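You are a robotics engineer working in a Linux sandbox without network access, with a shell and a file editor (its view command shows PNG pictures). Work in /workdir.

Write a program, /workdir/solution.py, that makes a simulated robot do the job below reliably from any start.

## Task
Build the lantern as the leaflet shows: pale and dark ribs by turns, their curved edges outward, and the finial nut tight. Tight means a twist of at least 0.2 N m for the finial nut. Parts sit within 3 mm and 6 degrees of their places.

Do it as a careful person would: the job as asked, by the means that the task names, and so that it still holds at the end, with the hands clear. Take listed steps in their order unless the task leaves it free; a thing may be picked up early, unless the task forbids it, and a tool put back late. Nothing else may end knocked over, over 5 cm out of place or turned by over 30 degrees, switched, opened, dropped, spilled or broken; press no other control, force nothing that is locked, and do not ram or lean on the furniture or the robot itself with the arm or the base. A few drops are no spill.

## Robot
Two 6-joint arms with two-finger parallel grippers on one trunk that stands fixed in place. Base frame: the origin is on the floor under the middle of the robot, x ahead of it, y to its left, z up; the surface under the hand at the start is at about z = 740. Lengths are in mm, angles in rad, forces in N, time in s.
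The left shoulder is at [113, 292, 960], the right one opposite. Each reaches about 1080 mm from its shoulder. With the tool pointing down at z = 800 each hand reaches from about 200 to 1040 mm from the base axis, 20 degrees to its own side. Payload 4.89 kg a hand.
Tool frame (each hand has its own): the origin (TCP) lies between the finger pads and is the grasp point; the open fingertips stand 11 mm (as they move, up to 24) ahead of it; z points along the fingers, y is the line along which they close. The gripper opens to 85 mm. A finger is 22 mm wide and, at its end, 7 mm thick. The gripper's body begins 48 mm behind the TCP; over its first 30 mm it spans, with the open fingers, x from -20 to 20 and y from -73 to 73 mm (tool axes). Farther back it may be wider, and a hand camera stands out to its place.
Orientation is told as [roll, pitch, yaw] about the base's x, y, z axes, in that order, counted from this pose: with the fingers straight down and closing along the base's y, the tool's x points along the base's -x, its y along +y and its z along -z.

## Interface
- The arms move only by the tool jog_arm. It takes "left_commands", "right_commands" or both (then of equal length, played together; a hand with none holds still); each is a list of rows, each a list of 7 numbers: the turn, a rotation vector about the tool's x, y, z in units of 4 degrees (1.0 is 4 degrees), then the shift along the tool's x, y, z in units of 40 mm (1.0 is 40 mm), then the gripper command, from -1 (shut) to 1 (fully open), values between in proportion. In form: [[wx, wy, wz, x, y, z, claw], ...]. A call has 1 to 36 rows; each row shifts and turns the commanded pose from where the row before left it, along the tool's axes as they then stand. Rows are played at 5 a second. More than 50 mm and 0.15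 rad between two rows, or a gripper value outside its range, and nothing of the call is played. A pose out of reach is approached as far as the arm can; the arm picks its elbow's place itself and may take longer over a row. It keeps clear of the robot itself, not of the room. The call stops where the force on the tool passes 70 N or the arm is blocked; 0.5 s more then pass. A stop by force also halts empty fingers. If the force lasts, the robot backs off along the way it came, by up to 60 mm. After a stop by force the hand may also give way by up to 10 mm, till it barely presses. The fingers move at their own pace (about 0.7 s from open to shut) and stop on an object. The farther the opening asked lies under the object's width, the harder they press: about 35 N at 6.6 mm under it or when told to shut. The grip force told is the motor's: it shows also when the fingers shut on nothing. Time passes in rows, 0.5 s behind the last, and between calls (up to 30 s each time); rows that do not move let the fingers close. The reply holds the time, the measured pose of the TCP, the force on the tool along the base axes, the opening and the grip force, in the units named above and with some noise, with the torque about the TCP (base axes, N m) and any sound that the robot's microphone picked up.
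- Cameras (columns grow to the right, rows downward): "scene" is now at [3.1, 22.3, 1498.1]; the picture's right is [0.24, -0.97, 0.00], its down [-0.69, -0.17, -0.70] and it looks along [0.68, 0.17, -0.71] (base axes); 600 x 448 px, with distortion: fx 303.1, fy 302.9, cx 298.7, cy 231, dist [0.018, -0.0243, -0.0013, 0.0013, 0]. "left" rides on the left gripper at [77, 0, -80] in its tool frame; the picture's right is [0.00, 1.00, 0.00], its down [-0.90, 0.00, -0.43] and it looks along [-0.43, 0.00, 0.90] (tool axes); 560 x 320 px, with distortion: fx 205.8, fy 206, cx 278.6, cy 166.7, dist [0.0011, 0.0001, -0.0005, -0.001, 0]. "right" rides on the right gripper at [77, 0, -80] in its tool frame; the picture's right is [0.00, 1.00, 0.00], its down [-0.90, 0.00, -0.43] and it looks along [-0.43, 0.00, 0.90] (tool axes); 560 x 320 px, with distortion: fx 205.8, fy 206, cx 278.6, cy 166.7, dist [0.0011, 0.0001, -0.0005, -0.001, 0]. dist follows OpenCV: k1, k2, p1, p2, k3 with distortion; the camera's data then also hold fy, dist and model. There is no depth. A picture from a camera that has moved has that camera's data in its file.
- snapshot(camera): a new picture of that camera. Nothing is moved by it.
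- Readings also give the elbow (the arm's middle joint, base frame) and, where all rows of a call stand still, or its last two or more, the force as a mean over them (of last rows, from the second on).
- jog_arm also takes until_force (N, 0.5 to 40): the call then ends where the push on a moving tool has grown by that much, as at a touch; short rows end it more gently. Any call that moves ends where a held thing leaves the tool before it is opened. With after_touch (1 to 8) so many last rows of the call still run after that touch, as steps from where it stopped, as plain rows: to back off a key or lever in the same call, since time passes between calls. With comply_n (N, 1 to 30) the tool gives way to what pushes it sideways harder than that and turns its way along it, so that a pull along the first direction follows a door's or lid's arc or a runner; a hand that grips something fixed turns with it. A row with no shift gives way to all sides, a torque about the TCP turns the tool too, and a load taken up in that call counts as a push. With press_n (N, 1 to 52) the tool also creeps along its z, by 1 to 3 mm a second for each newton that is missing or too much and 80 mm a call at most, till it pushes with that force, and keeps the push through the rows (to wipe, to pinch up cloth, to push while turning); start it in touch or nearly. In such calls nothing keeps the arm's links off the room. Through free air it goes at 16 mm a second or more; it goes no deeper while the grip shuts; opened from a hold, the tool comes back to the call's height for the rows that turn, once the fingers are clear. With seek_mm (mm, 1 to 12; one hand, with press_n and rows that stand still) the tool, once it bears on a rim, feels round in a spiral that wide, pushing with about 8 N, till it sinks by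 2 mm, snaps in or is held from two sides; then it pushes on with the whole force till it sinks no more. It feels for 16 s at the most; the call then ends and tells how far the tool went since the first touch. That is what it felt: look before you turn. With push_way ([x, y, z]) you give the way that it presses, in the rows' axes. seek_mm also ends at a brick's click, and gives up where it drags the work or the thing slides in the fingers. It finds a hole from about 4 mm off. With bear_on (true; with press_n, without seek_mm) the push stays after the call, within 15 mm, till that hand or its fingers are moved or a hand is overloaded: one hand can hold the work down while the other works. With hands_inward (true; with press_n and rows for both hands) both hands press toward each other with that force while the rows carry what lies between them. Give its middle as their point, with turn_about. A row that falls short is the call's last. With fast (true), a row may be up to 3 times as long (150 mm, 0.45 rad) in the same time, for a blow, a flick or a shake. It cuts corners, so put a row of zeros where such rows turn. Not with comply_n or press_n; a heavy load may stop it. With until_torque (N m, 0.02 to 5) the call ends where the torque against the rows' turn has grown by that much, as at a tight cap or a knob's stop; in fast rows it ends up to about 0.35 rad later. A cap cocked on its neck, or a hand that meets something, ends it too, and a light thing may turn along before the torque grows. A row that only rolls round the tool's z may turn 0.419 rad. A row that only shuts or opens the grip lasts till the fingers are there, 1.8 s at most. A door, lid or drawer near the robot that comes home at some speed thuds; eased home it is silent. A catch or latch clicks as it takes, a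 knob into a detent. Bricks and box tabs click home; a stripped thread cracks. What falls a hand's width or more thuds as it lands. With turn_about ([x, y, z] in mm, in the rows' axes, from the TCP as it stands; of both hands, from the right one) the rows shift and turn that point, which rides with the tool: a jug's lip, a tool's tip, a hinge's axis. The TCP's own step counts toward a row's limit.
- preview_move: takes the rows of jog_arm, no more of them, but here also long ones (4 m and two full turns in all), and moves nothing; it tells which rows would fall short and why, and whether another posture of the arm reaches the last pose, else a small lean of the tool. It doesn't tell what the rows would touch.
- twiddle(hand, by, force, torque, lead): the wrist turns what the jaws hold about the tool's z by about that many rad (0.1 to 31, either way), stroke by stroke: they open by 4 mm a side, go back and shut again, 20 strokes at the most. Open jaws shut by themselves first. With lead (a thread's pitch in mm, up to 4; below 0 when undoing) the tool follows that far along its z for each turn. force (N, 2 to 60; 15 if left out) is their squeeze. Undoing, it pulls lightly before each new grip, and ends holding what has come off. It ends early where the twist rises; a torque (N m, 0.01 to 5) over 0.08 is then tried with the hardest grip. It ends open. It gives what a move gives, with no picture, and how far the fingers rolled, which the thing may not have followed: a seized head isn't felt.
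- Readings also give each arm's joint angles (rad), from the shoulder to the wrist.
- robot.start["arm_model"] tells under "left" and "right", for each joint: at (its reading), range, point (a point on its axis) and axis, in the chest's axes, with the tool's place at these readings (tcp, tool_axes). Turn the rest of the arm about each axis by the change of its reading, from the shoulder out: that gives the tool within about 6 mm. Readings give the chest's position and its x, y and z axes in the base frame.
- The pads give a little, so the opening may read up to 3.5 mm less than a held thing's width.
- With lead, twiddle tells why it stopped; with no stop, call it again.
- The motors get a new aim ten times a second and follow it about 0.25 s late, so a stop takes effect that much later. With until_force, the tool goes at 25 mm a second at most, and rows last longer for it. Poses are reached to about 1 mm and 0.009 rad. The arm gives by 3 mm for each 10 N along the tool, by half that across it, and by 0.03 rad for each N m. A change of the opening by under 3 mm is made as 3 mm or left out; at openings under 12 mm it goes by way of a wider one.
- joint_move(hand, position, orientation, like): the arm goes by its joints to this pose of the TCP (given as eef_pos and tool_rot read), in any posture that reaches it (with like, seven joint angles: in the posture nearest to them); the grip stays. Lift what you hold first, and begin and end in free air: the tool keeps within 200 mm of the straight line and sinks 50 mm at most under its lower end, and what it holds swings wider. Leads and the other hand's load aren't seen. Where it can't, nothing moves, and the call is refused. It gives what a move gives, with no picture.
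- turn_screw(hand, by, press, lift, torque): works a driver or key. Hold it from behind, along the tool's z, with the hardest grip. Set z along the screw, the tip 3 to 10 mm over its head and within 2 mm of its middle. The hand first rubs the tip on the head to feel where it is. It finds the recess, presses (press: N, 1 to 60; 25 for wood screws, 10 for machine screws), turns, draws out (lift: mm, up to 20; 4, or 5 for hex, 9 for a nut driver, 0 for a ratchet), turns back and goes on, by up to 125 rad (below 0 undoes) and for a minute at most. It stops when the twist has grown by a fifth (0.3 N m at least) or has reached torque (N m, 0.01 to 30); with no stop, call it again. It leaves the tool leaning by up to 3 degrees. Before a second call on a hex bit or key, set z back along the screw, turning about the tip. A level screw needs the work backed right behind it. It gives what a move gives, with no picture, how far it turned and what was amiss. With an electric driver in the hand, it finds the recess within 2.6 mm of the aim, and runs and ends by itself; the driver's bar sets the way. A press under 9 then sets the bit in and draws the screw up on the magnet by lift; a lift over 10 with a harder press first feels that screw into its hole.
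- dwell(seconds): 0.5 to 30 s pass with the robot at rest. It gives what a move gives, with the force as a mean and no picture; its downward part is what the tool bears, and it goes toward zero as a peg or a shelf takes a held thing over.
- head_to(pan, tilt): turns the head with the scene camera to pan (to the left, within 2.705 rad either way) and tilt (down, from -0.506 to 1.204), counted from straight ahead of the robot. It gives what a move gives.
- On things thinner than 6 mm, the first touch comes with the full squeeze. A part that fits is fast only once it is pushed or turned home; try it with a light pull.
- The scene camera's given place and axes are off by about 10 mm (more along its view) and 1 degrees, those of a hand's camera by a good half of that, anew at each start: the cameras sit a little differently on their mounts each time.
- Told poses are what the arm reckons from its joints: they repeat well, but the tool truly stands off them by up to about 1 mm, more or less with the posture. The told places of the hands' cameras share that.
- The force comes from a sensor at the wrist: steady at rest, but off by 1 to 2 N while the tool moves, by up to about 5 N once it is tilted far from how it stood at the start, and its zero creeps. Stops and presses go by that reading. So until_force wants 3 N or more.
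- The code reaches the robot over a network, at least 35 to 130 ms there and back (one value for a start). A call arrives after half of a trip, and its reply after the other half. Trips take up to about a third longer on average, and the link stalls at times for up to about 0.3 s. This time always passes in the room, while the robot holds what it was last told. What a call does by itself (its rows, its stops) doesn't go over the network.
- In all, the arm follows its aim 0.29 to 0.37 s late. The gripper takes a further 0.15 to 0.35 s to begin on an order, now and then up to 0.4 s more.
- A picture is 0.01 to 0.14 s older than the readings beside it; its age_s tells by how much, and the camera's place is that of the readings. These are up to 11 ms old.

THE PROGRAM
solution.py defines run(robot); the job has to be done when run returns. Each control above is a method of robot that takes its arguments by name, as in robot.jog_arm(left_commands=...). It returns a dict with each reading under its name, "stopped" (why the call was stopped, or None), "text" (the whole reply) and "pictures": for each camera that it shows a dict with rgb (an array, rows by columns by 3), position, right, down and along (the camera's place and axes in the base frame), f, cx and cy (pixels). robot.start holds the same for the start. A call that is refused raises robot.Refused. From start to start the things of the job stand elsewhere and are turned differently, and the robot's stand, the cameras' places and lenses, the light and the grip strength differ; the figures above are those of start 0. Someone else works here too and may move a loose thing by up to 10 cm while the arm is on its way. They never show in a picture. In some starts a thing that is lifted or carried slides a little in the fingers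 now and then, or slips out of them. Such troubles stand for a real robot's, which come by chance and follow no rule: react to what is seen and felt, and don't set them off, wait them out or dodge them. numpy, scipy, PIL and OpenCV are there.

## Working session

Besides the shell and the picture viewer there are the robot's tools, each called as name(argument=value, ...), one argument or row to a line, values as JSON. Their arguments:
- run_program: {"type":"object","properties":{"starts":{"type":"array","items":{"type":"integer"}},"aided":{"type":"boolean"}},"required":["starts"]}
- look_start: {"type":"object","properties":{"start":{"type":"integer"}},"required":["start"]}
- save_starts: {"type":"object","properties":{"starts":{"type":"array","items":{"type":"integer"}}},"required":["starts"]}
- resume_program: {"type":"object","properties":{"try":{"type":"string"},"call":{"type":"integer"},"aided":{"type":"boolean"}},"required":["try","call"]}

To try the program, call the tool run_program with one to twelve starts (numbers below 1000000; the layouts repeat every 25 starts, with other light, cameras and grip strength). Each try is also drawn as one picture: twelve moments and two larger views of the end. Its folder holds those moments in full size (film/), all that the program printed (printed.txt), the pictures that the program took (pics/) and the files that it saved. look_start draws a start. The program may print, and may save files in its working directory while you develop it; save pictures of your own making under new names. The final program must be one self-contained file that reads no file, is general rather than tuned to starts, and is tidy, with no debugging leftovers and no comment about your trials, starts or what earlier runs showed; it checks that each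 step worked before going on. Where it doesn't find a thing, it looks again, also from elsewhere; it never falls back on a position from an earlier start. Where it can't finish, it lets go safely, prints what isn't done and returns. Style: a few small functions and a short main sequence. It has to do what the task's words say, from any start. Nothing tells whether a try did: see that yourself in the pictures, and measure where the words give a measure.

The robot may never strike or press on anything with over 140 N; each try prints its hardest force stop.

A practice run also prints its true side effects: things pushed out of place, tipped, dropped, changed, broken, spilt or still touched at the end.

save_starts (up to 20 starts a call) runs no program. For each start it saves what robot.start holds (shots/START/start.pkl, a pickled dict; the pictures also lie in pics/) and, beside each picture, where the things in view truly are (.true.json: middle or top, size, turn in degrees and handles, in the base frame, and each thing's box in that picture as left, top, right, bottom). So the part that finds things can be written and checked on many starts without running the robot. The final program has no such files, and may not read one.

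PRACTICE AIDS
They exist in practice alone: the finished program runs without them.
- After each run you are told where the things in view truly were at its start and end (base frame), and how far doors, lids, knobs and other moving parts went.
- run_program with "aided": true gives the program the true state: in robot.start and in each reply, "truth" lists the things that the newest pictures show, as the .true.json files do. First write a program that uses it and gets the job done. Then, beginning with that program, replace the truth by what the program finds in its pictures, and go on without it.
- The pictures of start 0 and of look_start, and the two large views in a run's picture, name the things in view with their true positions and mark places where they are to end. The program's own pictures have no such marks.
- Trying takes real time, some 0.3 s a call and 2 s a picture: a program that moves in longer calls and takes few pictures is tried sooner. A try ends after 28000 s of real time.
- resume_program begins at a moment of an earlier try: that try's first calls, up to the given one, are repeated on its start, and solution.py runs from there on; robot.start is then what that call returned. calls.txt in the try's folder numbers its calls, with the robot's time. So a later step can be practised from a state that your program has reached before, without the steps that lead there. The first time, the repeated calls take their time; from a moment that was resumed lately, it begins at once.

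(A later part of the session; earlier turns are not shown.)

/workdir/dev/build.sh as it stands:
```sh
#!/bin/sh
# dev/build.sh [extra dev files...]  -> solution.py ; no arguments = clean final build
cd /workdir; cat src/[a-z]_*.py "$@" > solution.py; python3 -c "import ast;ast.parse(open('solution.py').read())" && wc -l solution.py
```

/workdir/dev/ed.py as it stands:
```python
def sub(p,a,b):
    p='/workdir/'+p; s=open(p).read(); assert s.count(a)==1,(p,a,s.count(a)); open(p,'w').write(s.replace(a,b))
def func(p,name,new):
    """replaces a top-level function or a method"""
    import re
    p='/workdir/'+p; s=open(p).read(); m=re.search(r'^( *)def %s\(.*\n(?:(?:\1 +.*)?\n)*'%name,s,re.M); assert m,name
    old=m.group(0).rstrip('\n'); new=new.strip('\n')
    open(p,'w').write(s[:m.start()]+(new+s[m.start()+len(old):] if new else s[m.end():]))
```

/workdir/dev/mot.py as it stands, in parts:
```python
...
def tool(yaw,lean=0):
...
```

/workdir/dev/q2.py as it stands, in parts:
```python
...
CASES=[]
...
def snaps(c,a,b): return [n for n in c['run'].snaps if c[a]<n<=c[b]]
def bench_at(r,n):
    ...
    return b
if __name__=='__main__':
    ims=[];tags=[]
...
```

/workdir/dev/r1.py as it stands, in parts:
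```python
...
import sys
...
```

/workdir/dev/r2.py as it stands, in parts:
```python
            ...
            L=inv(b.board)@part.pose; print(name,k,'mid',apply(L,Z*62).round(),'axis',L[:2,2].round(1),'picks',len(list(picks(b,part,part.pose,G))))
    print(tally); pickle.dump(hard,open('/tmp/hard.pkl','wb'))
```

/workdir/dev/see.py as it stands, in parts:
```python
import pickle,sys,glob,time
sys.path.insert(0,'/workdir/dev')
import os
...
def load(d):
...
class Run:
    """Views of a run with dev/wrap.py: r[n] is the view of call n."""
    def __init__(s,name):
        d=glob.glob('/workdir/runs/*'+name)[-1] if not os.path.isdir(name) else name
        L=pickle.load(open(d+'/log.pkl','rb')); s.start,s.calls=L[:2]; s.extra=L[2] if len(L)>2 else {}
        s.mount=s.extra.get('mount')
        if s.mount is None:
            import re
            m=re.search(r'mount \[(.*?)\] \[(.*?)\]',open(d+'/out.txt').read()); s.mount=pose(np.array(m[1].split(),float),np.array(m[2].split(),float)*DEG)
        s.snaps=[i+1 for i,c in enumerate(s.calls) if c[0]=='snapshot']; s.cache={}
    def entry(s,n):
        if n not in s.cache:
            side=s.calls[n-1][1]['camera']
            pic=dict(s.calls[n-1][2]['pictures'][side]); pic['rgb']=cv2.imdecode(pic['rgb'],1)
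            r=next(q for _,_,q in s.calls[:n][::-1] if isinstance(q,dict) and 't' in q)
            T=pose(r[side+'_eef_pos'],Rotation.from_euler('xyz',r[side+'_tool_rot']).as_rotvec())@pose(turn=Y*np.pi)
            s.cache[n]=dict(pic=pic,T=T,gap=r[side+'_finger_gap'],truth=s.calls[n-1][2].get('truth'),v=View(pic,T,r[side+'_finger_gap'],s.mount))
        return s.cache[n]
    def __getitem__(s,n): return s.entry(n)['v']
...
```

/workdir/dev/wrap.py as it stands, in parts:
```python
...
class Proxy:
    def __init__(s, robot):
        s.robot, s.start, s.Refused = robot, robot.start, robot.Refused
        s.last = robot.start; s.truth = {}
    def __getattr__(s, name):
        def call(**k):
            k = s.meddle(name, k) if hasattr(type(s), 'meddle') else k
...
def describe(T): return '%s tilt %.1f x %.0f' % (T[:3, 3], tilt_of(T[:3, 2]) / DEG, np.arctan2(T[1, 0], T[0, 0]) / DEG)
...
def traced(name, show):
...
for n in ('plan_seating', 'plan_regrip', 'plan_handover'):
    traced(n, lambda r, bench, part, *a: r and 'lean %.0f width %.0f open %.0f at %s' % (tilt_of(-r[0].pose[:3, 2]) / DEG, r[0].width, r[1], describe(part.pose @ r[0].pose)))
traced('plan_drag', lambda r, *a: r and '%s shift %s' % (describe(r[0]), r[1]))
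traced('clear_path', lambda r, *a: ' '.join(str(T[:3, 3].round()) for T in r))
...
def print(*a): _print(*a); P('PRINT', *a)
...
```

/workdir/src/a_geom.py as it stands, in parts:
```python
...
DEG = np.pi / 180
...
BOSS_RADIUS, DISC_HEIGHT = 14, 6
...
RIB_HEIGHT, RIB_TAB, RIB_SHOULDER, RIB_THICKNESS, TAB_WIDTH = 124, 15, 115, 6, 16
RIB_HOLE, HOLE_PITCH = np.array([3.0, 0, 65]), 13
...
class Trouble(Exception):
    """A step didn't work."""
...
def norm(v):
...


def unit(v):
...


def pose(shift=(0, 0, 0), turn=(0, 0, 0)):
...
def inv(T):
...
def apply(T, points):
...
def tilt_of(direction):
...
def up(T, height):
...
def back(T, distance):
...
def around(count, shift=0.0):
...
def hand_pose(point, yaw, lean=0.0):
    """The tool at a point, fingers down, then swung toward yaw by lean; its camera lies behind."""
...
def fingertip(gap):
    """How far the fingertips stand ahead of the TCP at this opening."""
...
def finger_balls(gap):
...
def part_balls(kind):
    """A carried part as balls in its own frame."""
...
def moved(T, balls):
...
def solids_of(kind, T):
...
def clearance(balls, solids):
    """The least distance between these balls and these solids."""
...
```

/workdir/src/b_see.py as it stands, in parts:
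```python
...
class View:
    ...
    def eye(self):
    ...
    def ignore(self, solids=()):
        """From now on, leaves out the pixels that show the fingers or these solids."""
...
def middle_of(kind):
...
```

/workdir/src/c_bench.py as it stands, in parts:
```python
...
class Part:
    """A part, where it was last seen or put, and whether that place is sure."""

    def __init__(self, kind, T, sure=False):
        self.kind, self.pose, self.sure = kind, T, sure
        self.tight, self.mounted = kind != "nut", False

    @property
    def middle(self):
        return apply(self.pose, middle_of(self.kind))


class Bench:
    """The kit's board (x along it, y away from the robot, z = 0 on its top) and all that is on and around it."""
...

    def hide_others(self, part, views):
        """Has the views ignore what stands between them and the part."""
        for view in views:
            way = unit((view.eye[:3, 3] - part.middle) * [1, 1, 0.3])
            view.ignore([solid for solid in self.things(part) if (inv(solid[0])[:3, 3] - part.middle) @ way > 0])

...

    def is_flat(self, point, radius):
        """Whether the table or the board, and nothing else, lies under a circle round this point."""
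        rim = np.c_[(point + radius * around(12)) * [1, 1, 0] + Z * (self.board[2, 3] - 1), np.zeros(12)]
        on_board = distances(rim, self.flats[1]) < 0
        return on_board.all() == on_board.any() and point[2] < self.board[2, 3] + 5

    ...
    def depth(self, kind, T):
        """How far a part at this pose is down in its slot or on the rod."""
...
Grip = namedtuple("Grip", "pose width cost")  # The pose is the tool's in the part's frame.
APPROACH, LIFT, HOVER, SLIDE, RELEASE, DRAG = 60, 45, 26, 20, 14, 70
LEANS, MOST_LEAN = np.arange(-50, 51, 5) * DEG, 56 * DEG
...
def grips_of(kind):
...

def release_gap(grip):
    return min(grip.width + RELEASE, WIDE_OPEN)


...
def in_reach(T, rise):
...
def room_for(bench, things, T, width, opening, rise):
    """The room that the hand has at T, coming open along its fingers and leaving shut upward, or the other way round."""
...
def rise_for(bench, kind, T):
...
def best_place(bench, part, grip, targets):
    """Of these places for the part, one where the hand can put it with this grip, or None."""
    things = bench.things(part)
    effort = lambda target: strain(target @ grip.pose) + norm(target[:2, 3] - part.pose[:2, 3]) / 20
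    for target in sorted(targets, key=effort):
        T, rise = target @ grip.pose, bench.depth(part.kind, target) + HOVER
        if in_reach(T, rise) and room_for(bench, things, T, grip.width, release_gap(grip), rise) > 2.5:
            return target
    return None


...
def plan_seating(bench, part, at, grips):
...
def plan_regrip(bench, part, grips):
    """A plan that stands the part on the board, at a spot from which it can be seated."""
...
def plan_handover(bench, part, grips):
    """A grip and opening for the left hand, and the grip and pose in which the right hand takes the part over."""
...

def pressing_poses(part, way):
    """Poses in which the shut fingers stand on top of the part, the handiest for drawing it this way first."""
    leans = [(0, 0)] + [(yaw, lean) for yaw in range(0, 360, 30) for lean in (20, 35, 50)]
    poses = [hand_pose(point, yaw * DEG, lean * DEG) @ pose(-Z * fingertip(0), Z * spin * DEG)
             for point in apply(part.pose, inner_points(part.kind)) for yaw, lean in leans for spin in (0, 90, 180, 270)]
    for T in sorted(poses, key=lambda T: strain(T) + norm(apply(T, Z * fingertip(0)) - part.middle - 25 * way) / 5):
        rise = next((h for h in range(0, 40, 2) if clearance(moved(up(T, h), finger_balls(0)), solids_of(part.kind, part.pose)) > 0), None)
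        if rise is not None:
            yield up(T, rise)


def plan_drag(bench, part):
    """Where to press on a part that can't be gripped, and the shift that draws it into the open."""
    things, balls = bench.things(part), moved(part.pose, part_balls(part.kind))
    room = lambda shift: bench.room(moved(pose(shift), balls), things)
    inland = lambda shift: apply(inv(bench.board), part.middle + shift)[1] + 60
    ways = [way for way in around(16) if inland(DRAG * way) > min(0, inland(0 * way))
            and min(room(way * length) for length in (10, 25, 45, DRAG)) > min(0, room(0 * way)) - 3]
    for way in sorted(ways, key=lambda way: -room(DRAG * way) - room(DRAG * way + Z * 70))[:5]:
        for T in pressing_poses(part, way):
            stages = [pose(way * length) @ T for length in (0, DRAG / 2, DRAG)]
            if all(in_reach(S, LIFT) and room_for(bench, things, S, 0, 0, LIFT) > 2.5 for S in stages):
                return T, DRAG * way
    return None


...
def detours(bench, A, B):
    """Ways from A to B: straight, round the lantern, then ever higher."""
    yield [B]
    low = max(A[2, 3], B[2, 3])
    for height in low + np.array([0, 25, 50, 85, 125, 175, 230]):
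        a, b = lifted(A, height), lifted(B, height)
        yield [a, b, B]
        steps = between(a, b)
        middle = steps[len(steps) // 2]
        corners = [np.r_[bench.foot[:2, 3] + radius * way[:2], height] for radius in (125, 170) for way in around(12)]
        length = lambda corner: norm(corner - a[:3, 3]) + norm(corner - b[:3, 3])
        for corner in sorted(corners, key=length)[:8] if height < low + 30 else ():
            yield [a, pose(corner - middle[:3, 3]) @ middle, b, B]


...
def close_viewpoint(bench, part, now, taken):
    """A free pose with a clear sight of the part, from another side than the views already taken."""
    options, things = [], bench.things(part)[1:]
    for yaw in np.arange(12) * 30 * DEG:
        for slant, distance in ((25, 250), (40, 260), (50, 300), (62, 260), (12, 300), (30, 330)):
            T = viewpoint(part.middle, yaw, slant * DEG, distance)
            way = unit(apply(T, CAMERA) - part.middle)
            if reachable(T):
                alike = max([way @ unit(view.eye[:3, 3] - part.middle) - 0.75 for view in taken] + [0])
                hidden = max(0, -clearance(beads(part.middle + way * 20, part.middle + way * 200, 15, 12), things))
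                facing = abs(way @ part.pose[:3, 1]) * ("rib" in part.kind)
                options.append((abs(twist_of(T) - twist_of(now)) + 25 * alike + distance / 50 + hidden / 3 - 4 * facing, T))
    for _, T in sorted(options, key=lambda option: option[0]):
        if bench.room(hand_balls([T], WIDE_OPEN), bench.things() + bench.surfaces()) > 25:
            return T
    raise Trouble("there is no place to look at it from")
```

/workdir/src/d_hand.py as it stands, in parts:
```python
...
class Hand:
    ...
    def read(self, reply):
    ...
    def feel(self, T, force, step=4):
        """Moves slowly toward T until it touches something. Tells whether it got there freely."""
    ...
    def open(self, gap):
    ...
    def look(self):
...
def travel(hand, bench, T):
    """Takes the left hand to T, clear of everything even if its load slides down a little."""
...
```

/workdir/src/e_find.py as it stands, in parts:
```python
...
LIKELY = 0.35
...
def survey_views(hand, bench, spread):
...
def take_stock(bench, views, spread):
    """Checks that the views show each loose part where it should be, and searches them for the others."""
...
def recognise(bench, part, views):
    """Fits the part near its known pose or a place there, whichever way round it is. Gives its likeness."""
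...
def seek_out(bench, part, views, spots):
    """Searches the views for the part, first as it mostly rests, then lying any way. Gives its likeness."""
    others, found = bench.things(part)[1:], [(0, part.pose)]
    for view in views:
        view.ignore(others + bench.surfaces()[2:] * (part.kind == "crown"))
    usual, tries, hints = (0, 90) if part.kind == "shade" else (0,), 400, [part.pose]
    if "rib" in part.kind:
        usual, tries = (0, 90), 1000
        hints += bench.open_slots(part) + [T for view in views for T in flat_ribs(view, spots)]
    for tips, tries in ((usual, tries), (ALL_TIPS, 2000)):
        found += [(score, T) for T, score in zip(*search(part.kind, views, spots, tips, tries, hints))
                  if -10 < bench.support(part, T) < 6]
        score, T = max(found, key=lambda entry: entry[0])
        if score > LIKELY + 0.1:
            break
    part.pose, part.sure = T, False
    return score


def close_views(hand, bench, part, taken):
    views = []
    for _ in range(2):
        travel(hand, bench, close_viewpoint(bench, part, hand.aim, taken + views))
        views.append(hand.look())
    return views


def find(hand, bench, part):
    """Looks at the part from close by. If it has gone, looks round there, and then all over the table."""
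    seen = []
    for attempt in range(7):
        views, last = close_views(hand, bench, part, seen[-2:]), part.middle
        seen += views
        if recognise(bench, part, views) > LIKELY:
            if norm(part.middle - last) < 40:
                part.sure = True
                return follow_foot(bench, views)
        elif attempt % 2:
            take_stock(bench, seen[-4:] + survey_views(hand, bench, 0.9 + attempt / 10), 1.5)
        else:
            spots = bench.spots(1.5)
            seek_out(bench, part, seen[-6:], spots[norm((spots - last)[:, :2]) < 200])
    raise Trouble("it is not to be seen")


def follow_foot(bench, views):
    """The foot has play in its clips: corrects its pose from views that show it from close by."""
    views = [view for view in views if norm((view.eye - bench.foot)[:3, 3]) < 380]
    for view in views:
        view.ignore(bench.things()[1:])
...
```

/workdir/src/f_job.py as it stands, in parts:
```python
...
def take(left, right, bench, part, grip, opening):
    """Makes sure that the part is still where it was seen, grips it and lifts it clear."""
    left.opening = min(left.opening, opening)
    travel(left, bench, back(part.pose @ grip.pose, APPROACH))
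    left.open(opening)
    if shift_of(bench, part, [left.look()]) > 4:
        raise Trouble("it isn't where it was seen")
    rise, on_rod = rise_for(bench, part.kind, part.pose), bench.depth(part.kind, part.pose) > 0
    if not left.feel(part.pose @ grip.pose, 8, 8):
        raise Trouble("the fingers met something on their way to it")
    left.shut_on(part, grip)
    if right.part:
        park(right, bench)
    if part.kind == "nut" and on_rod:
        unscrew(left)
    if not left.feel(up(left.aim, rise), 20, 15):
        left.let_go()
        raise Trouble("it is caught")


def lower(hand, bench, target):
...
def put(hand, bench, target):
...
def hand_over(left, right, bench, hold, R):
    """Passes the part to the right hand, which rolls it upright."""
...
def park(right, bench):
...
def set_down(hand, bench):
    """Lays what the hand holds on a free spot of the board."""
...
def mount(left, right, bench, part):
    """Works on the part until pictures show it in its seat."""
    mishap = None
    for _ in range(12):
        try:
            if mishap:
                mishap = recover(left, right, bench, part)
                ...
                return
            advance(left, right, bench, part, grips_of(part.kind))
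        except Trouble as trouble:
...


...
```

```bash
cd /workdir/dev && cat > /tmp/e2.py <<'EOF'
import sys; sys.path.insert(0,'/workdir/dev')
from ed import *
C='src/c_bench.py'; E='src/e_find.py'; F='src/f_job.py'; D='src/d_hand.py'
func(C,'pressing_poses','''
def pushing_poses(part, point, way):
    """Poses in which the shut fingers stand just behind this point of the part, the handiest first."""
    solids, fingers = solids_of(part.kind, part.pose), finger_balls(0)
    leans = [(0, 0)] + [(yaw, lean) for yaw in range(0, 360, 30) for lean in (20, 35, 50)]
    poses = [hand_pose(point, yaw * DEG, lean * DEG) @ pose(-Z * fingertip(0), Z * spin * DEG)
             for yaw, lean in leans for spin in (0, 90, 180, 270)]
    for T in sorted(poses, key=strain):
        T = up(T, point[2] - 0.5 - moved(T, fingers)[:, 2].min())
        for behind in (pose(-way * distance) @ T for distance in range(10, 50, 3)):
            if clearance(moved(behind, fingers), solids) > 3:
                yield behind
                break
''')
func(C,'plan_drag','''
def plan_push(bench, part, tried):
    """The start and end of a push that gets a part which can't be gripped more into the open."""
    things, balls = bench.things(part), moved(part.pose, part_balls(part.kind))
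    points = apply(part.pose, [Z * 5, RIB_HOLE, Z * (RIB_HEIGHT - 5)] if "rib" in part.kind else [middle_of(part.kind)])
    room = lambda balls: bench.room(balls, things)
    inland = lambda point: apply(inv(bench.board), point)[1] + 60
    pushes = []
    for point in points:
        near = balls[norm(balls[:, :3] - point) < 45]
        for way in around(16):
            rooms = [room(moved(pose(way * length), near)) for length in (0, 10, 25, PUSH)]
            if inland(point + PUSH * way) > min(0, inland(point)) and min(rooms) > min(0, rooms[0]) - 3:
                pushes.append((rooms[-1] + room(moved(pose(PUSH * way + Z * 70), near)), point, way))
    for _, point, way in sorted(pushes, key=lambda push: -push[0]):
        for T in pushing_poses(part, point, way):
            stages = [pose(way * length) @ T for length in (0, PUSH / 2, PUSH)]
            if not repeats(T, 0, tried) and all(in_reach(S, LIFT) and room_for(bench, things, S, 0, 0, LIFT) > 1.5 for S in stages):
                return T, stages[-1]
    return None
''')
sub(C,'RELEASE, DRAG = 60, 45, 26, 20, 14, 70','RELEASE, PUSH = 60, 45, 26, 20, 14, 55')
sub(C,'''def release_gap(grip):''','''def pads_at(T, width):
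    return apply(T, [[0, side * width / 2, fingertip(width)] for side in (-1, 1)])


def repeats(T, width, tried):
    """How often the fingertips have already been where this pose and width would put them."""
    return sum(min(norm(pads - pads_at(T, width)[::order]).max() for order in (1, -1)) < 7 for pads in tried)


def release_gap(grip):''')
# planning of corners keeps inland
sub(C,'''        length = lambda corner: norm(corner - a[:3, 3]) + norm(corner - b[:3, 3])
''','''        length = lambda corner: norm(corner - a[:3, 3]) + norm(corner - b[:3, 3]) - 3 * min(0, bench.inland(corner))
''')
sub(C,'''    inland = lambda point: apply(inv(bench.board), point)[1] + 60
''','')
sub(C,'if inland(point + PUSH * way) > min(0, inland(point)) and','if bench.inland(point + PUSH * way) > min(0, bench.inland(point)) and')
sub(C,'''    def is_flat(self''','''    def inland(self, point):
        """How far the point lies inside the line beyond which a falling part might leave the table."""
        return apply(inv(self.board), point)[1] + 70

    def is_flat(self''')
sub(C,'''"""Ways from A to B: straight, round the lantern, then ever higher."""''','''"""Ways from A to B: straight, round the lantern on the side away from the table's edge, then ever higher."""''')
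# the crown's disc doesn't hide what lies on it
func(C,'hide_others','''
    def screens(self, part):
        """The things that could hide the part. The disc of a crown that lies about is too low for that."""
        return [solid for solid in self.things(part) if solid[1][2] > DISC_HEIGHT / 2]

    def hide_others(self, part, views):
        """Has the views ignore what stands between them and the part."""
        for view in views:
            way = unit((view.eye[:3, 3] - part.middle) * [1, 1, 0.3])
            view.ignore([solid for solid in self.screens(part) if (inv(solid[0])[:3, 3] - part.middle) @ way > 0])
''')
sub(C,'''"""The things that could hide the part. The disc of a crown that lies about is too low for that."""''','''"""The things that could hide the part. The crown's thin disc is left out, as the part may lie on it."""''')
sub(E,'others, found = bench.things(part)[1:], [(0, part.pose)]','others, found = bench.screens(part)[1:], [(0, part.pose)]')
sub(C,'''    raise Trouble("there is no place to look at it from")''','''    return None''')
sub(C,'''"""A free pose with a clear sight of the part, from another side than the views already taken."""''','''"""A free pose with a clear sight of the part, from another side than the views already taken, or None."""''')
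func(E,'close_views','''
def close_views(hand, bench, part, taken):
    views = []
    while len(views) < 2 and (T := close_viewpoint(bench, part, hand.aim, taken + views)) is not None:
        travel(hand, bench, T)
        views.append(hand.look())
    return views
''')
func(E,'find','''
def find(hand, bench, part):
    """Looks at the part from close by. If it has gone, looks round there, and then all over the table."""
    seen, lost_at = [], part.pose
    for attempt in range(8):
        views, last = close_views(hand, bench, part, seen[-2:]), part.middle
        seen += views
        if views and recognise(bench, part, views) > LIKELY:
            if norm(part.middle - last) < 40:
                part.sure = True
                return follow_foot(bench, views)
        elif attempt % 2 or not views:
            take_stock(bench, seen[-4:] + survey_views(hand, bench, 0.9 + attempt / 10), 1.5)
        else:
            if attempt:
                part.pose = lost_at
                seen += close_views(hand, bench, part, seen[:2] + seen[-6:])
            spots = bench.spots(1.5)
            seek_out(bench, part, seen[:2] + seen[2:][-4:], spots[norm((spots - lost_at[:3, 3])[:, :2]) < 200])
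    part.pose = lost_at
    raise Trouble("it is not to be seen")
''')
func(F,'drag','''
def push(hand, bench, part, start, end):
    """Shoves the part along with the tips of the shut fingers."""
    hand.open(0)
    travel(hand, bench, back(start, APPROACH))
    part.sure = False
    part.tried.append(pads_at(start, 0))
    if hand.feel(start, 6, 8):
        hand.feel(end, 8, 8)
        part.pose = pose((hand.tool - start)[:3, 3] / 2) @ part.pose
    hand.feel(up(hand.aim, LIFT), 15, 15)
''')
func(D,'wipe','')
sub(C,'''    """A part, where it was last seen or put, and whether that place is sure."""''','''    """A part, where it was last seen or put, whether that place is sure, and where the fingertips have tried for it."""''')
sub(C,'self.tight, self.mounted = kind != "nut", False','self.tight, self.mounted, self.tried = kind != "nut", False, []')
sub(C,'def plan_push(bench, part, tried):','def plan_push(bench, part):')
sub(C,'repeats(T, 0, tried) and','repeats(T, 0, part.tried) and')
func(F,'advance','''
def advance(left, right, bench, part):
    """Takes the part to its seat, or else a step nearer to a grip that suits its seat. Failed grips come last."""
    if right.part and norm(part.middle - right.tool[:3, 3]) > RIB_HEIGHT:
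        park(right, bench)
    grips = [grip._replace(cost=grip.cost + 20 * repeats(part.pose @ grip.pose, grip.width, part.tried))
             for grip in grips_of(part.kind)]
    if plan := plan_seating(bench, part, part.pose, grips) or plan_regrip(bench, part, grips):
        take(left, right, bench, part, *plan[:2])
        put(left, bench, plan[2])
    elif right.part:
        set_down(right, bench)
        park(right, bench)
    elif plan := plan_handover(bench, part, grips):
        take(left, right, bench, part, *plan[:2])
        hand_over(left, right, bench, *plan[2:])
    elif plan := plan_push(bench, part):
        push(left, bench, part, *plan)
    else:
        raise Trouble("there is no way to grip it")
''')
sub(F,'advance(left, right, bench, part, grips_of(part.kind))','advance(left, right, bench, part)')
sub(F,'''    rise, on_rod = rise_for(bench, part.kind, part.pose), bench.depth(part.kind, part.pose) > 0
''','''    rise, on_rod = rise_for(bench, part.kind, part.pose), bench.depth(part.kind, part.pose) > 0
    part.tried.append(pads_at(part.pose @ grip.pose, grip.width))
''')
sub(F,'''        raise Trouble("it is caught")
''','''        raise Trouble("it is caught")
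    part.tried.clear()
''')
sub('dev/wrap.py',"'drag')","'push')")
sub('dev/wrap.py',"traced('plan_drag', lambda r, *a: r and '%s shift %s' % (describe(r[0]), r[1]))","traced('plan_push', lambda r, *a: r and '%s to %s' % (describe(r[0]), r[1][:3, 3]))")
EOF
python3 /tmp/e2.py && grep -n -A3 'def seek(' ../src/d_hand.py && sed -n 78,92p ../src/d_hand.py && cat > r3.py <<'EOF'
exec(open('q2.py').read().split("if __name__")[0])
def report(i,b,part):
    G=grips_of(part.kind); t0=time.time()
    p=plan_seating(b,part,part.pose,G); k='seat'
    if not p: p=plan_handover(b,part,G); k='hand'
    if p: T=part.pose@p[0].pose; print(i,k,'w',round(p[0].width),'open',round(p[1]),'at',p[0].pose[:3,3].round(),'lean %.0f'%(tilt_of(-T[:3,2])/DEG),'%.1fs'%(time.time()-t0)); return
    p=plan_push(b,part)
    if not p: print(i,'NONE','%.1fs'%(time.time()-t0)); return
    T,E=p; print(i,'push tip',apply(inv(part.pose)@T,Z*24).round(),'lean %.0f'%(tilt_of(-T[:3,2])/DEG),'shift',((E-T)[:3,3]@part.pose[:3,:3]).round(),'%.1fs'%(time.time()-t0))
for i in (0,2,3,16,21):
    c=CASES[i]; b=bench_at(c['run'],snaps(c,'c','d')[-1]); part=b.parts[c['index']]; part.pose=c['pose']; report(i,b,part)
for name,n in (('018_start331',202),('018_start332',125),('018_start336',206)):
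    r=Run(name); n=min(k for k in r.extra['state'] if k>n); b=bench_at(r,n)
    part=min([p for p in b.parts if 'rib' in p.kind],key=lambda p:p.pose[2,2]); report(name,b,part)
for name,k,board,foot,parts,i,cl in pickle.load(open('/tmp/hard.pkl','rb')):
    b=Bench(board); b.foot=foot; b.to_clutter=cl.astype(float)
    for p in parts: q=Part(p['kind'],p['pose']); q.__dict__.update(p); b.parts.append(q)
    report(name,b,b.parts[i])
EOF
python3 r3.py
```

```text
80:    def seek(self):
81-        """Feels round for a hole under the held part and pushes it in."""
82-        self.play([self.aim] * 3, press_n=8, seek_mm=4, push_way=(-self.tool[2, :3]).tolist())
83-        self.aim = self.tool
            self.play([pose(0.8 * error) @ self.aim])

    def seek(self):
        """Feels round for a hole under the held part and pushes it in."""
        self.play([self.aim] * 3, press_n=8, seek_mm=4, push_way=(-self.tool[2, :3]).tolist())
        self.aim = self.tool

    def open(self, gap):
        self.part, self.opening = None, gap
        self.play([self.aim])

    def shut_on(self, part, grip):
        """Grips the part. The pads centre it between them; the rest of the hand's error stays in the grip."""
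        error = inv(part.pose @ grip.pose) @ self.tool
        self.grip, self.opening, part.sure = grip, 0, False
0 hand w 16 open 36 at [ -0. -24.  -2.] lean 10 2.0s
2 hand w 16 open 36 at [ -0.  25. 133.] lean 33 2.0s
3 push tip [  9.  10. 129.] lean 35 shift [-32. -40. -20.] 3.4s
16 hand w 6 open 26 at [-0.  0.  3.] lean 1 0.2s
21 push tip [  1.  22. 106.] lean 0 shift [  1. -47.  28.] 1.7s
018_start331 hand w 34 open 54 at [  3. -23.  50.] lean 5 0.4s
018_start332 hand w 16 open 25 at [  0.  24. 113.] lean 55 1.5s
018_start336 hand w 27 open 47 at [-1. 24. 19.] lean 15 1.1s
324 push tip [ -7.  -2. 137.] lean 20 shift [ 20.   0. -51.] 8.1s
```

```bash
cd /workdir && python3 - <<'EOF'
import sys; sys.path.insert(0,'dev')
from ed import *
sub('dev/wrap.py',"            s.last = r\n","            s.last = r\n            if r['t'] > 2300: raise RuntimeError('dev time cap')\n")
EOF
dev/build.sh dev/wrap.py dev/drop.py && python3 -c "import solution"
```

```text
1613 solution.py
```

run_program(
  starts=[330,331,332,336,337,338,339],
  aided=true,
)

```text
start 330: the program ran to its end; ended at 1022 s after 415 calls; force stops 0; side effects: lan rib0 is still touched; picture: runs/019_start330/film.png
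truly, at the start (base frame, mm): battery puck middle [851.0, 414.0, 758.0], turned -25.0 degrees; lamp ring middle [576.0, 309.0, 752.0], turned 19.0 degrees; tube shade middle [853.0, 247.0, 799.0], turned -159.0 degrees; pale rib middle [915.0, 540.0, 813.0], turned 45.0 degrees; dark rib middle [584.0, 139.0, 813.0], turned -135.0 degrees; pale rib middle [620.0, 104.0, 813.0], turned -135.0 degrees; dark rib middle [950.0, 505.0, 813.0], turned 45.0 degrees; pale rib middle [1021.0, 434.0, 813.0], turned 45.0 degrees; dark rib middle [549.0, 174.0, 813.0], turned -135.0 degrees; pale rib middle [655.0, 68.0, 813.0], turned -135.0 degrees; dark rib middle [985.0, 469.0, 813.0], turned 45.0 degrees; slotted crown middle [744.0, 168.0, 760.0], turned -135.0 degrees; lantern roof middle [1068.0, 366.0, 758.0], turned -34.0 degrees; finial nut middle [651.0, 250.0, 762.0], turned 35.0 degrees; address label middle [561.0, -73.0, 815.0], turned -135.0 degrees; label feeder middle [595.0, -107.0, 777.0], turned -135.0 degrees
truly, at the end (base frame, mm): tube shade middle [765.0, 367.0, 828.0], turned 172.0 degrees; pale rib middle [818.0, 286.0, 1076.0], turned -89.0 degrees; dark rib middle [584.0, 140.0, 813.0], turned -135.0 degrees; pale rib middle [620.0, 104.0, 813.0], turned -135.0 degrees; dark rib middle [950.0, 505.0, 813.0], turned 45.0 degrees; pale rib middle [818.0, 367.0, 827.0], turned 1.0 degrees; dark rib middle [549.0, 175.0, 813.0], turned -135.0 degrees; pale rib middle [655.0, 69.0, 813.0], turned -135.0 degrees; dark rib middle [985.0, 470.0, 813.0], turned 45.0 degrees; slotted crown middle [744.0, 169.0, 760.0], turned -135.0 degrees; lantern roof middle [1068.0, 366.0, 758.0], turned -33.0 degrees; finial nut middle [651.0, 250.0, 762.0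], turned 35.0 degrees; lantern foot middle [765.0, 366.0, 844.0], turned -134.0 degrees; lantern kit board middle [788.0, 301.0, 753.0], turned -135.0 degrees; lantern leaflet middle [964.0, -17.0, 873.0], turned -133.0 degrees
The pale rib: the fingers didn't shut on it.
Stopped: the pale rib doesn't get to its place. Not mounted: pale rib, pale rib, pale rib, dark rib, dark rib, dark rib, dark rib, crown, roof, nut.
t 1021.7 calls 415

start 331: the program ran to its end; ended at 1119 s after 454 calls; force stops 0; side effects: none; picture: runs/019_start331/film.png
truly, at the start (base frame, mm): battery puck middle [743.0, 476.0, 755.0], turned 113.0 degrees; lamp ring middle [491.0, 24.0, 752.0], turned -144.0 degrees; tube shade middle [1055.0, 269.0, 769.0], turned -134.0 degrees; pale rib middle [879.0, 505.0, 813.0], turned 45.0 degrees; dark rib middle [549.0, 104.0, 813.0], turned -135.0 degrees; pale rib middle [584.0, 68.0, 813.0], turned -135.0 degrees; dark rib middle [915.0, 469.0, 813.0], turned 45.0 degrees; pale rib middle [985.0, 398.0, 813.0], turned 45.0 degrees; dark rib middle [514.0, 139.0, 813.0], turned -135.0 degrees; pale rib middle [620.0, 33.0, 813.0], turned -135.0 degrees; dark rib middle [950.0, 434.0, 813.0], turned 45.0 degrees; slotted crown middle [738.0, 74.0, 760.0], turned 126.0 degrees; lantern roof middle [919.0, 351.0, 761.0], turned -120.0 degrees; finial nut middle [502.0, 206.0, 762.0], turned -90.0 degrees; address label middle [525.0, -108.0, 815.0], turned -135.0 degrees; label feeder middle [559.0, -142.0, 777.0], turned -135.0 degrees
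truly, at the end (base frame, mm): tube shade middle [728.0, 291.0, 825.0], turned -165.0 degrees; pale rib middle [729.0, 344.0, 823.0], turned 90.0 degrees; dark rib middle [691.0, 252.0, 823.0], turned -135.0 degrees; pale rib middle [729.0, 237.0, 823.0], turned -90.0 degrees; pale rib middle [782.0, 290.0, 823.0], turned 0.0 degrees; dark rib middle [766.0, 252.0, 823.0], turned -45.0 degrees; pale rib middle [675.0, 290.0, 823.0], turned -180.0 degrees; dark rib middle [691.0, 328.0, 823.0], turned 135.0 degrees; slotted crown middle [729.0, 290.0, 886.0], turned 135.0 degrees; lantern roof middle [728.0, 290.0, 907.0], turned -118.0 degrees; finial nut middle [728.0, 290.0, 930.0], turned -108.0 degrees; lantern foot middle [728.0, 290.0, 840.0], turned -135.0 degrees; lantern kit board middle [753.0, 265.0, 753.0], turned -135.0 degrees; address label middle [525.0, -108.0, 815.0], turned -135.0 degrees; label feeder middle [559.0, -142.0, 777.0], turned -135.0 degrees
The ring: it isn't where it was seen.
The pale rib: it slipped out of the fingers.
The pale rib: it slipped out of the fingers.
The dark rib: it slipped out of the fingers.
The lantern is built and its nut is tight.
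t 1119.1 calls 451

start 332: the program ran to its end; ended at 813 s after 349 calls; force stops 0; side effects: none; picture: runs/019_start332/film.png
truly, at the start (base frame, mm): battery puck middle [869.0, 333.0, 758.0], turned -17.0 degrees; lamp ring middle [536.0, 188.0, 753.0], turned -173.0 degrees; tube shade middle [930.0, 265.0, 799.0], turned -135.0 degrees; pale rib middle [915.0, 469.0, 813.0], turned 45.0 degrees; dark rib middle [584.0, 68.0, 813.0], turned -135.0 degrees; pale rib middle [620.0, 33.0, 813.0], turned -135.0 degrees; dark rib middle [950.0, 434.0, 813.0], turned 45.0 degrees; pale rib middle [1021.0, 363.0, 813.0], turned 45.0 degrees; dark rib middle [549.0, 104.0, 813.0], turned -135.0 degrees; pale rib middle [655.0, -2.0, 813.0], turned -135.0 degrees; dark rib middle [985.0, 398.0, 813.0], turned 45.0 degrees; slotted crown middle [884.0, 109.0, 758.0], turned 31.0 degrees; lantern roof middle [1055.0, 274.0, 757.0], turned -103.0 degrees; finial nut middle [657.0, 165.0, 762.0], turned 105.0 degrees; address label middle [561.0, -144.0, 815.0], turned -135.0 degrees; label feeder middle [595.0, -177.0, 777.0], turned -135.0 degrees
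truly, at the end (base frame, mm): tube shade middle [771.0, 247.0, 825.0], turned -115.0 degrees; pale rib middle [772.0, 300.0, 823.0], turned 89.0 degrees; dark rib middle [732.0, 210.0, 823.0], turned -136.0 degrees; pale rib middle [770.0, 193.0, 823.0], turned -91.0 degrees; dark rib middle [808.0, 208.0, 823.0], turned -46.0 degrees; pale rib middle [825.0, 246.0, 823.0], turned -1.0 degrees; dark rib middle [859.0, 501.0, 743.0], turned 134.0 degrees; pale rib middle [717.0, 248.0, 823.0], turned 179.0 degrees; dark rib middle [809.0, 284.0, 823.0], turned 44.0 degrees; slotted crown middle [889.0, 99.0, 758.0], turned 30.0 degrees; lantern roof middle [1065.0, 260.0, 757.0], turned -102.0 degrees; finial nut middle [663.0, 159.0, 762.0], turned 104.0 degrees; address label middle [561.0, -144.0, 815.0], turned -135.0 degrees; label feeder middle [595.0, -177.0, 777.0], turned -135.0 degrees; dice pack middle [1138.0, 445.0, 749.0], turned -131.0 degrees
The pale rib: it slipped out of the fingers.
The dark rib: it slipped out of the fingers.
The dark rib: it slipped out of the fingers.
The dark rib: the fingers didn't shut on it.
The dark rib: the fingers didn't shut on it.
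The dark rib: there is no way to grip it.
The dark rib: the fingers met something on their way to it.
Stopped: the dark rib doesn't get to its place. Not mounted: dark rib, crown, roof, nut.
t 812.7 calls 346

start 336: the program ran to its end; ended at 1287 s after 488 calls; force stops 0; side effects: none; picture: runs/019_start336/film.png
truly, at the start (base frame, mm): battery puck middle [806.0, 529.0, 758.0], turned -115.0 degrees; lamp ring middle [486.0, 130.0, 756.0], turned 85.0 degrees; tube shade middle [919.0, 337.0, 799.0], turned -43.0 degrees; pale rib middle [879.0, 575.0, 813.0], turned 45.0 degrees; dark rib middle [549.0, 174.0, 813.0], turned -135.0 degrees; pale rib middle [584.0, 139.0, 813.0], turned -135.0 degrees; dark rib middle [915.0, 540.0, 813.0], turned 45.0 degrees; pale rib middle [985.0, 469.0, 813.0], turned 45.0 degrees; dark rib middle [514.0, 210.0, 813.0], turned -135.0 degrees; pale rib middle [620.0, 104.0, 813.0], turned -135.0 degrees; dark rib middle [950.0, 505.0, 813.0], turned 45.0 degrees; slotted crown middle [709.0, 204.0, 760.0], turned -135.0 degrees; lantern roof middle [876.0, 186.0, 751.0], turned -80.0 degrees; finial nut middle [479.0, 279.0, 754.0], turned 72.0 degrees; address label middle [525.0, -37.0, 815.0], turned -135.0 degrees; label feeder middle [559.0, -71.0, 777.0], turned -135.0 degrees
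truly, at the end (base frame, mm): tube shade middle [727.0, 361.0, 825.0], turned -52.0 degrees; dark rib middle [691.0, 322.0, 823.0], turned -134.0 degrees; pale rib middle [726.0, 414.0, 823.0], turned 91.0 degrees; dark rib middle [765.0, 399.0, 823.0], turned 46.0 degrees; pale rib middle [729.0, 307.0, 823.0], turned -89.0 degrees; dark rib middle [689.0, 397.0, 823.0], turned 136.0 degrees; pale rib middle [674.0, 359.0, 823.0], turned -179.0 degrees; dark rib middle [766.0, 323.0, 823.0], turned -44.0 degrees; slotted crown middle [728.0, 361.0, 886.0], turned -134.0 degrees; lantern roof middle [728.0, 361.0, 907.0], turned -76.0 degrees; finial nut middle [728.0, 360.0, 930.0], turned 99.0 degrees; lantern foot middle [728.0, 360.0, 840.0], turned -134.0 degrees; lantern kit board middle [753.0, 336.0, 753.0], turned -135.0 degrees
The pale rib: it slipped out of the fingers.
The pale rib: it slipped out of the fingers.
The dark rib: it slipped out of the fingers.
The lantern is built and its nut is tight.
t 1286.8 calls 485

start 337: the program ran to its end; ended at 1201 s after 462 calls; force stops 0; side effects: none; picture: runs/019_start337/film.png
truly, at the start (base frame, mm): battery puck middle [986.0, 494.0, 758.0], turned 92.0 degrees; lamp ring middle [835.0, 343.0, 756.0], turned -43.0 degrees; tube shade middle [797.0, 47.0, 789.0], turned -140.0 degrees; pale rib middle [879.0, 505.0, 813.0], turned 45.0 degrees; dark rib middle [549.0, 104.0, 813.0], turned -135.0 degrees; pale rib middle [584.0, 68.0, 813.0], turned -135.0 degrees; dark rib middle [915.0, 469.0, 813.0], turned 45.0 degrees; pale rib middle [985.0, 398.0, 813.0], turned 45.0 degrees; dark rib middle [514.0, 139.0, 813.0], turned -135.0 degrees; pale rib middle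 [620.0, 33.0, 813.0], turned -135.0 degrees; dark rib middle [950.0, 434.0, 813.0], turned 45.0 degrees; slotted crown middle [709.0, 133.0, 760.0], turned -135.0 degrees; lantern roof middle [926.0, 310.0, 761.0], turned 28.0 degrees; finial nut middle [598.0, 239.0, 762.0], turned -17.0 degrees; address label middle [525.0, -108.0, 815.0], turned -135.0 degrees; label feeder middle [559.0, -142.0, 777.0], turned -135.0 degrees
truly, at the end (base frame, mm): tube shade middle [728.0, 291.0, 825.0], turned -103.0 degrees; pale rib middle [728.0, 236.0, 823.0], turned -90.0 degrees; dark rib middle [690.0, 252.0, 823.0], turned -135.0 degrees; pale rib middle [728.0, 343.0, 823.0], turned 90.0 degrees; pale rib middle [781.0, 289.0, 823.0], turned 0.0 degrees; dark rib middle [690.0, 327.0, 823.0], turned 135.0 degrees; pale rib middle [674.0, 289.0, 823.0], turned -180.0 degrees; dark rib middle [766.0, 251.0, 823.0], turned -45.0 degrees; slotted crown middle [728.0, 289.0, 886.0], turned -135.0 degrees; lantern roof middle [728.0, 289.0, 907.0], turned 36.0 degrees; finial nut middle [728.0, 289.0, 930.0], turned -41.0 degrees; lantern foot middle [728.0, 289.0, 840.0], turned -135.0 degrees; lantern kit board middle [753.0, 265.0, 753.0], turned -135.0 degrees; address label middle [525.0, -108.0, 815.0], turned -135.0 degrees; label feeder middle [559.0, -142.0, 777.0], turned -135.0 degrees
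The pale rib: it slipped out of the fingers.
The pale rib: it slipped out of the fingers.
The dark rib: it slipped out of the fingers.
The lantern is built and its nut is tight.
t 1201.1 calls 459

start 338: the program ran to its end; ended at 1577 s after 538 calls; force stops 0; side effects: none; picture: runs/019_start338/film.png
truly, at the start (base frame, mm): battery puck middle [663.0, 395.0, 755.0], turned -180.0 degrees; lamp ring middle [468.0, 124.0, 752.0], turned -22.0 degrees; tube shade middle [1041.0, 373.0, 799.0], turned 145.0 degrees; pale rib middle [915.0, 540.0, 813.0], turned 45.0 degrees; dark rib middle [584.0, 139.0, 813.0], turned -135.0 degrees; pale rib middle [620.0, 104.0, 813.0], turned -135.0 degrees; dark rib middle [950.0, 505.0, 813.0], turned 45.0 degrees; pale rib middle [1021.0, 434.0, 813.0], turned 45.0 degrees; dark rib middle [549.0, 174.0, 813.0], turned -135.0 degrees; pale rib middle [655.0, 68.0, 813.0], turned -135.0 degrees; dark rib middle [985.0, 469.0, 813.0], turned 45.0 degrees; slotted crown middle [713.0, -12.0, 757.0], turned 52.0 degrees; lantern roof middle [948.0, 217.0, 751.0], turned 24.0 degrees; finial nut middle [588.0, 292.0, 762.0], turned 48.0 degrees; address label middle [561.0, -73.0, 815.0], turned -135.0 degrees; label feeder middle [595.0, -107.0, 777.0], turned -135.0 degrees
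truly, at the end (base frame, mm): tube shade middle [764.0, 324.0, 825.0], turned 23.0 degrees; dark rib middle [726.0, 287.0, 823.0], turned -134.0 degrees; pale rib middle [763.0, 379.0, 823.0], turned 91.0 degrees; dark rib middle [801.0, 363.0, 823.0], turned 46.0 degrees; pale rib middle [764.0, 272.0, 823.0], turned -89.0 degrees; dark rib middle [725.0, 363.0, 823.0], turned 136.0 degrees; pale rib middle [710.0, 324.0, 823.0], turned -179.0 degrees; dark rib middle [802.0, 288.0, 823.0], turned -45.0 degrees; slotted crown middle [764.0, 325.0, 886.0], turned 90.0 degrees; lantern roof middle [764.0, 325.0, 907.0], turned 34.0 degrees; finial nut middle [763.0, 325.0, 930.0], turned -114.0 degrees; lantern foot middle [763.0, 325.0, 840.0], turned -134.0 degrees; lantern kit board middle [789.0, 300.0, 753.0], turned -135.0 degrees
The shade: it doesn't go down to its place.
The shade: it doesn't go down to its place.
The pale rib: it slipped out of the fingers.
The dark rib: it slipped out of the fingers.
The dark rib: it slipped out of the fingers.
The lantern is built and its nut is tight.
t 1576.5 calls 535

start 339: the program ran to its end; ended at 1004 s after 383 calls; force stops 0; side effects: none; picture: runs/019_start339/film.png
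truly, at the start (base frame, mm): battery puck middle [758.0, 619.0, 757.0], turned 61.0 degrees; lamp ring middle [815.0, 471.0, 756.0], turned -153.0 degrees; tube shade middle [927.0, 348.0, 795.0], turned 167.0 degrees; pale rib middle [844.0, 611.0, 813.0], turned 45.0 degrees; dark rib middle [514.0, 210.0, 813.0], turned -135.0 degrees; pale rib middle [549.0, 174.0, 813.0], turned -135.0 degrees; dark rib middle [879.0, 575.0, 813.0], turned 45.0 degrees; pale rib middle [950.0, 505.0, 813.0], turned 45.0 degrees; dark rib middle [478.0, 245.0, 813.0], turned -135.0 degrees; pale rib middle [584.0, 139.0, 813.0], turned -135.0 degrees; dark rib middle [915.0, 540.0, 813.0], turned 45.0 degrees; slotted crown middle [673.0, 239.0, 760.0], turned -135.0 degrees; lantern roof middle [855.0, 255.0, 751.0], turned -165.0 degrees; finial nut middle [556.0, 320.0, 762.0], turned 104.0 degrees; address label middle [490.0, -2.0, 815.0], turned -135.0 degrees; label feeder middle [524.0, -36.0, 777.0], turned -135.0 degrees
truly, at the end (base frame, mm): tube shade middle [692.0, 395.0, 825.0], turned -168.0 degrees; pale rib middle [692.0, 449.0, 823.0], turned 91.0 degrees; dark rib middle [655.0, 357.0, 823.0], turned -134.0 degrees; pale rib middle [693.0, 342.0, 823.0], turned -89.0 degrees; dark rib middle [731.0, 358.0, 823.0], turned -45.0 degrees; dark rib middle [654.0, 433.0, 823.0], turned 136.0 degrees; pale rib middle [639.0, 395.0, 823.0], turned -180.0 degrees; dark rib middle [730.0, 434.0, 823.0], turned 46.0 degrees; slotted crown middle [693.0, 395.0, 886.0], turned -134.0 degrees; lantern roof middle [692.0, 395.0, 907.0], turned -117.0 degrees; finial nut middle [693.0, 396.0, 930.0], turned 93.0 degrees; lantern foot middle [693.0, 396.0, 840.0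], turned -135.0 degrees; lantern kit board middle [718.0, 371.0, 753.0], turned -135.0 degrees
The dark rib: it slipped out of the fingers.
The dark rib: it slipped out of the fingers.
The dark rib: it slipped out of the fingers.
The lantern is built and its nut is tight.
t 1004.0 calls 380
```

```bash
cd /workdir; grep -n -e INJECT -e PRINT -e '^mount' -e '^hand_over' -e '^push' -e 'follow_foot' -e 'stopped' runs/019_start330/out.txt | grep -v 'force on the tool changed' | cut -c1-150 | head -60
```

```text
50:mount puck
59:  follow_foot (0.0s) [764.1 325.6 775.3] -134.97
93:  follow_foot (0.0s) [764.  325.6 775.3] -134.89
94:mount ring
103:  follow_foot (0.0s) [763.9 325.7 775.3] -134.97
141:  follow_foot (0.0s) [763.8 326.  775.3] -134.61
142:mount shade
151:  follow_foot (0.0s) [763.6 326.1 775.3] -134.40
181:  follow_foot (0.0s) [763.6 326.1 775.3] -134.43
182:mount pale rib
200:    #107 t=246 jog_ l 3 {'press_n': 8} [816.6 325.  886.2] F [0.8 0.1 1.7] gap 6.0 the left tool went since the first touch: [2.2, -1.8, -7.9]|sto
211:  follow_foot (0.0s) [763.9 326.4 775.3] -134.79
242:  follow_foot (0.0s) [764.3 326.6 775.3] -134.31
273:  follow_foot (0.0s) [764.5 326.9 775.3] -134.21
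304:  follow_foot (0.0s) [764.7 327.2 775.3] -134.15
334:  follow_foot (0.0s) [764.5 327.3 775.3] -133.87
335:mount pale rib
369:  follow_foot (0.0s) [764.5 327.3 775.3] -133.87
400:  follow_foot (0.0s) [764.5 327.3 775.3] -133.87
433:  follow_foot (0.0s) [764.5 327.3 775.3] -133.87
453:    #263 t=643 jog_ l 3 {'press_n': 8} [762.6 384.7 887.8] F [-0.3  0.1  1.7] gap 6.0 the left tool went since the first touch: [-1.3, -1.1, -12.4
464:  follow_foot (0.0s) [764.5 327.3 775.3] -133.87
482:    #280 t=676 jog_ l 3 {'press_n': 8} [763.3 388.7 888.1] F [-0.1  0.2  1.1] gap 6.0 the left tool went since the first touch: [0.1, -0.6, -11.7]
493:  follow_foot (0.0s) [764.5 327.3 775.3] -133.87
523:  follow_foot (0.0s) [764.5 327.3 775.3] -133.87
540:    #314 t=762 jog_ l 3 {'press_n': 8} [762.6 386.3 889.8] F [-0.5  0.2  1.6] gap 6.0 the left tool went since the first touch: [-0.7, -0.2, -10.6
555:  follow_foot (0.0s) [764.5 327.3 775.3] -133.87
587:  follow_foot (0.0s) [764.5 327.3 775.3] -133.87
625:  follow_foot (0.0s) [764.5 327.3 775.3] -133.87
638:hand_over
657:  follow_foot (0.0s) [764.5 327.3 775.3] -133.87
698:  follow_foot (0.0s) [764.5 327.3 775.3] -133.87
710:PRINT The pale rib: the fingers didn't shut on it.
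711:PRINT Stopped: the pale rib doesn't get to its place. Not mounted: pale rib, pale rib, pale rib, dark rib, dark rib, dark rib, dark rib, crown, ro
```

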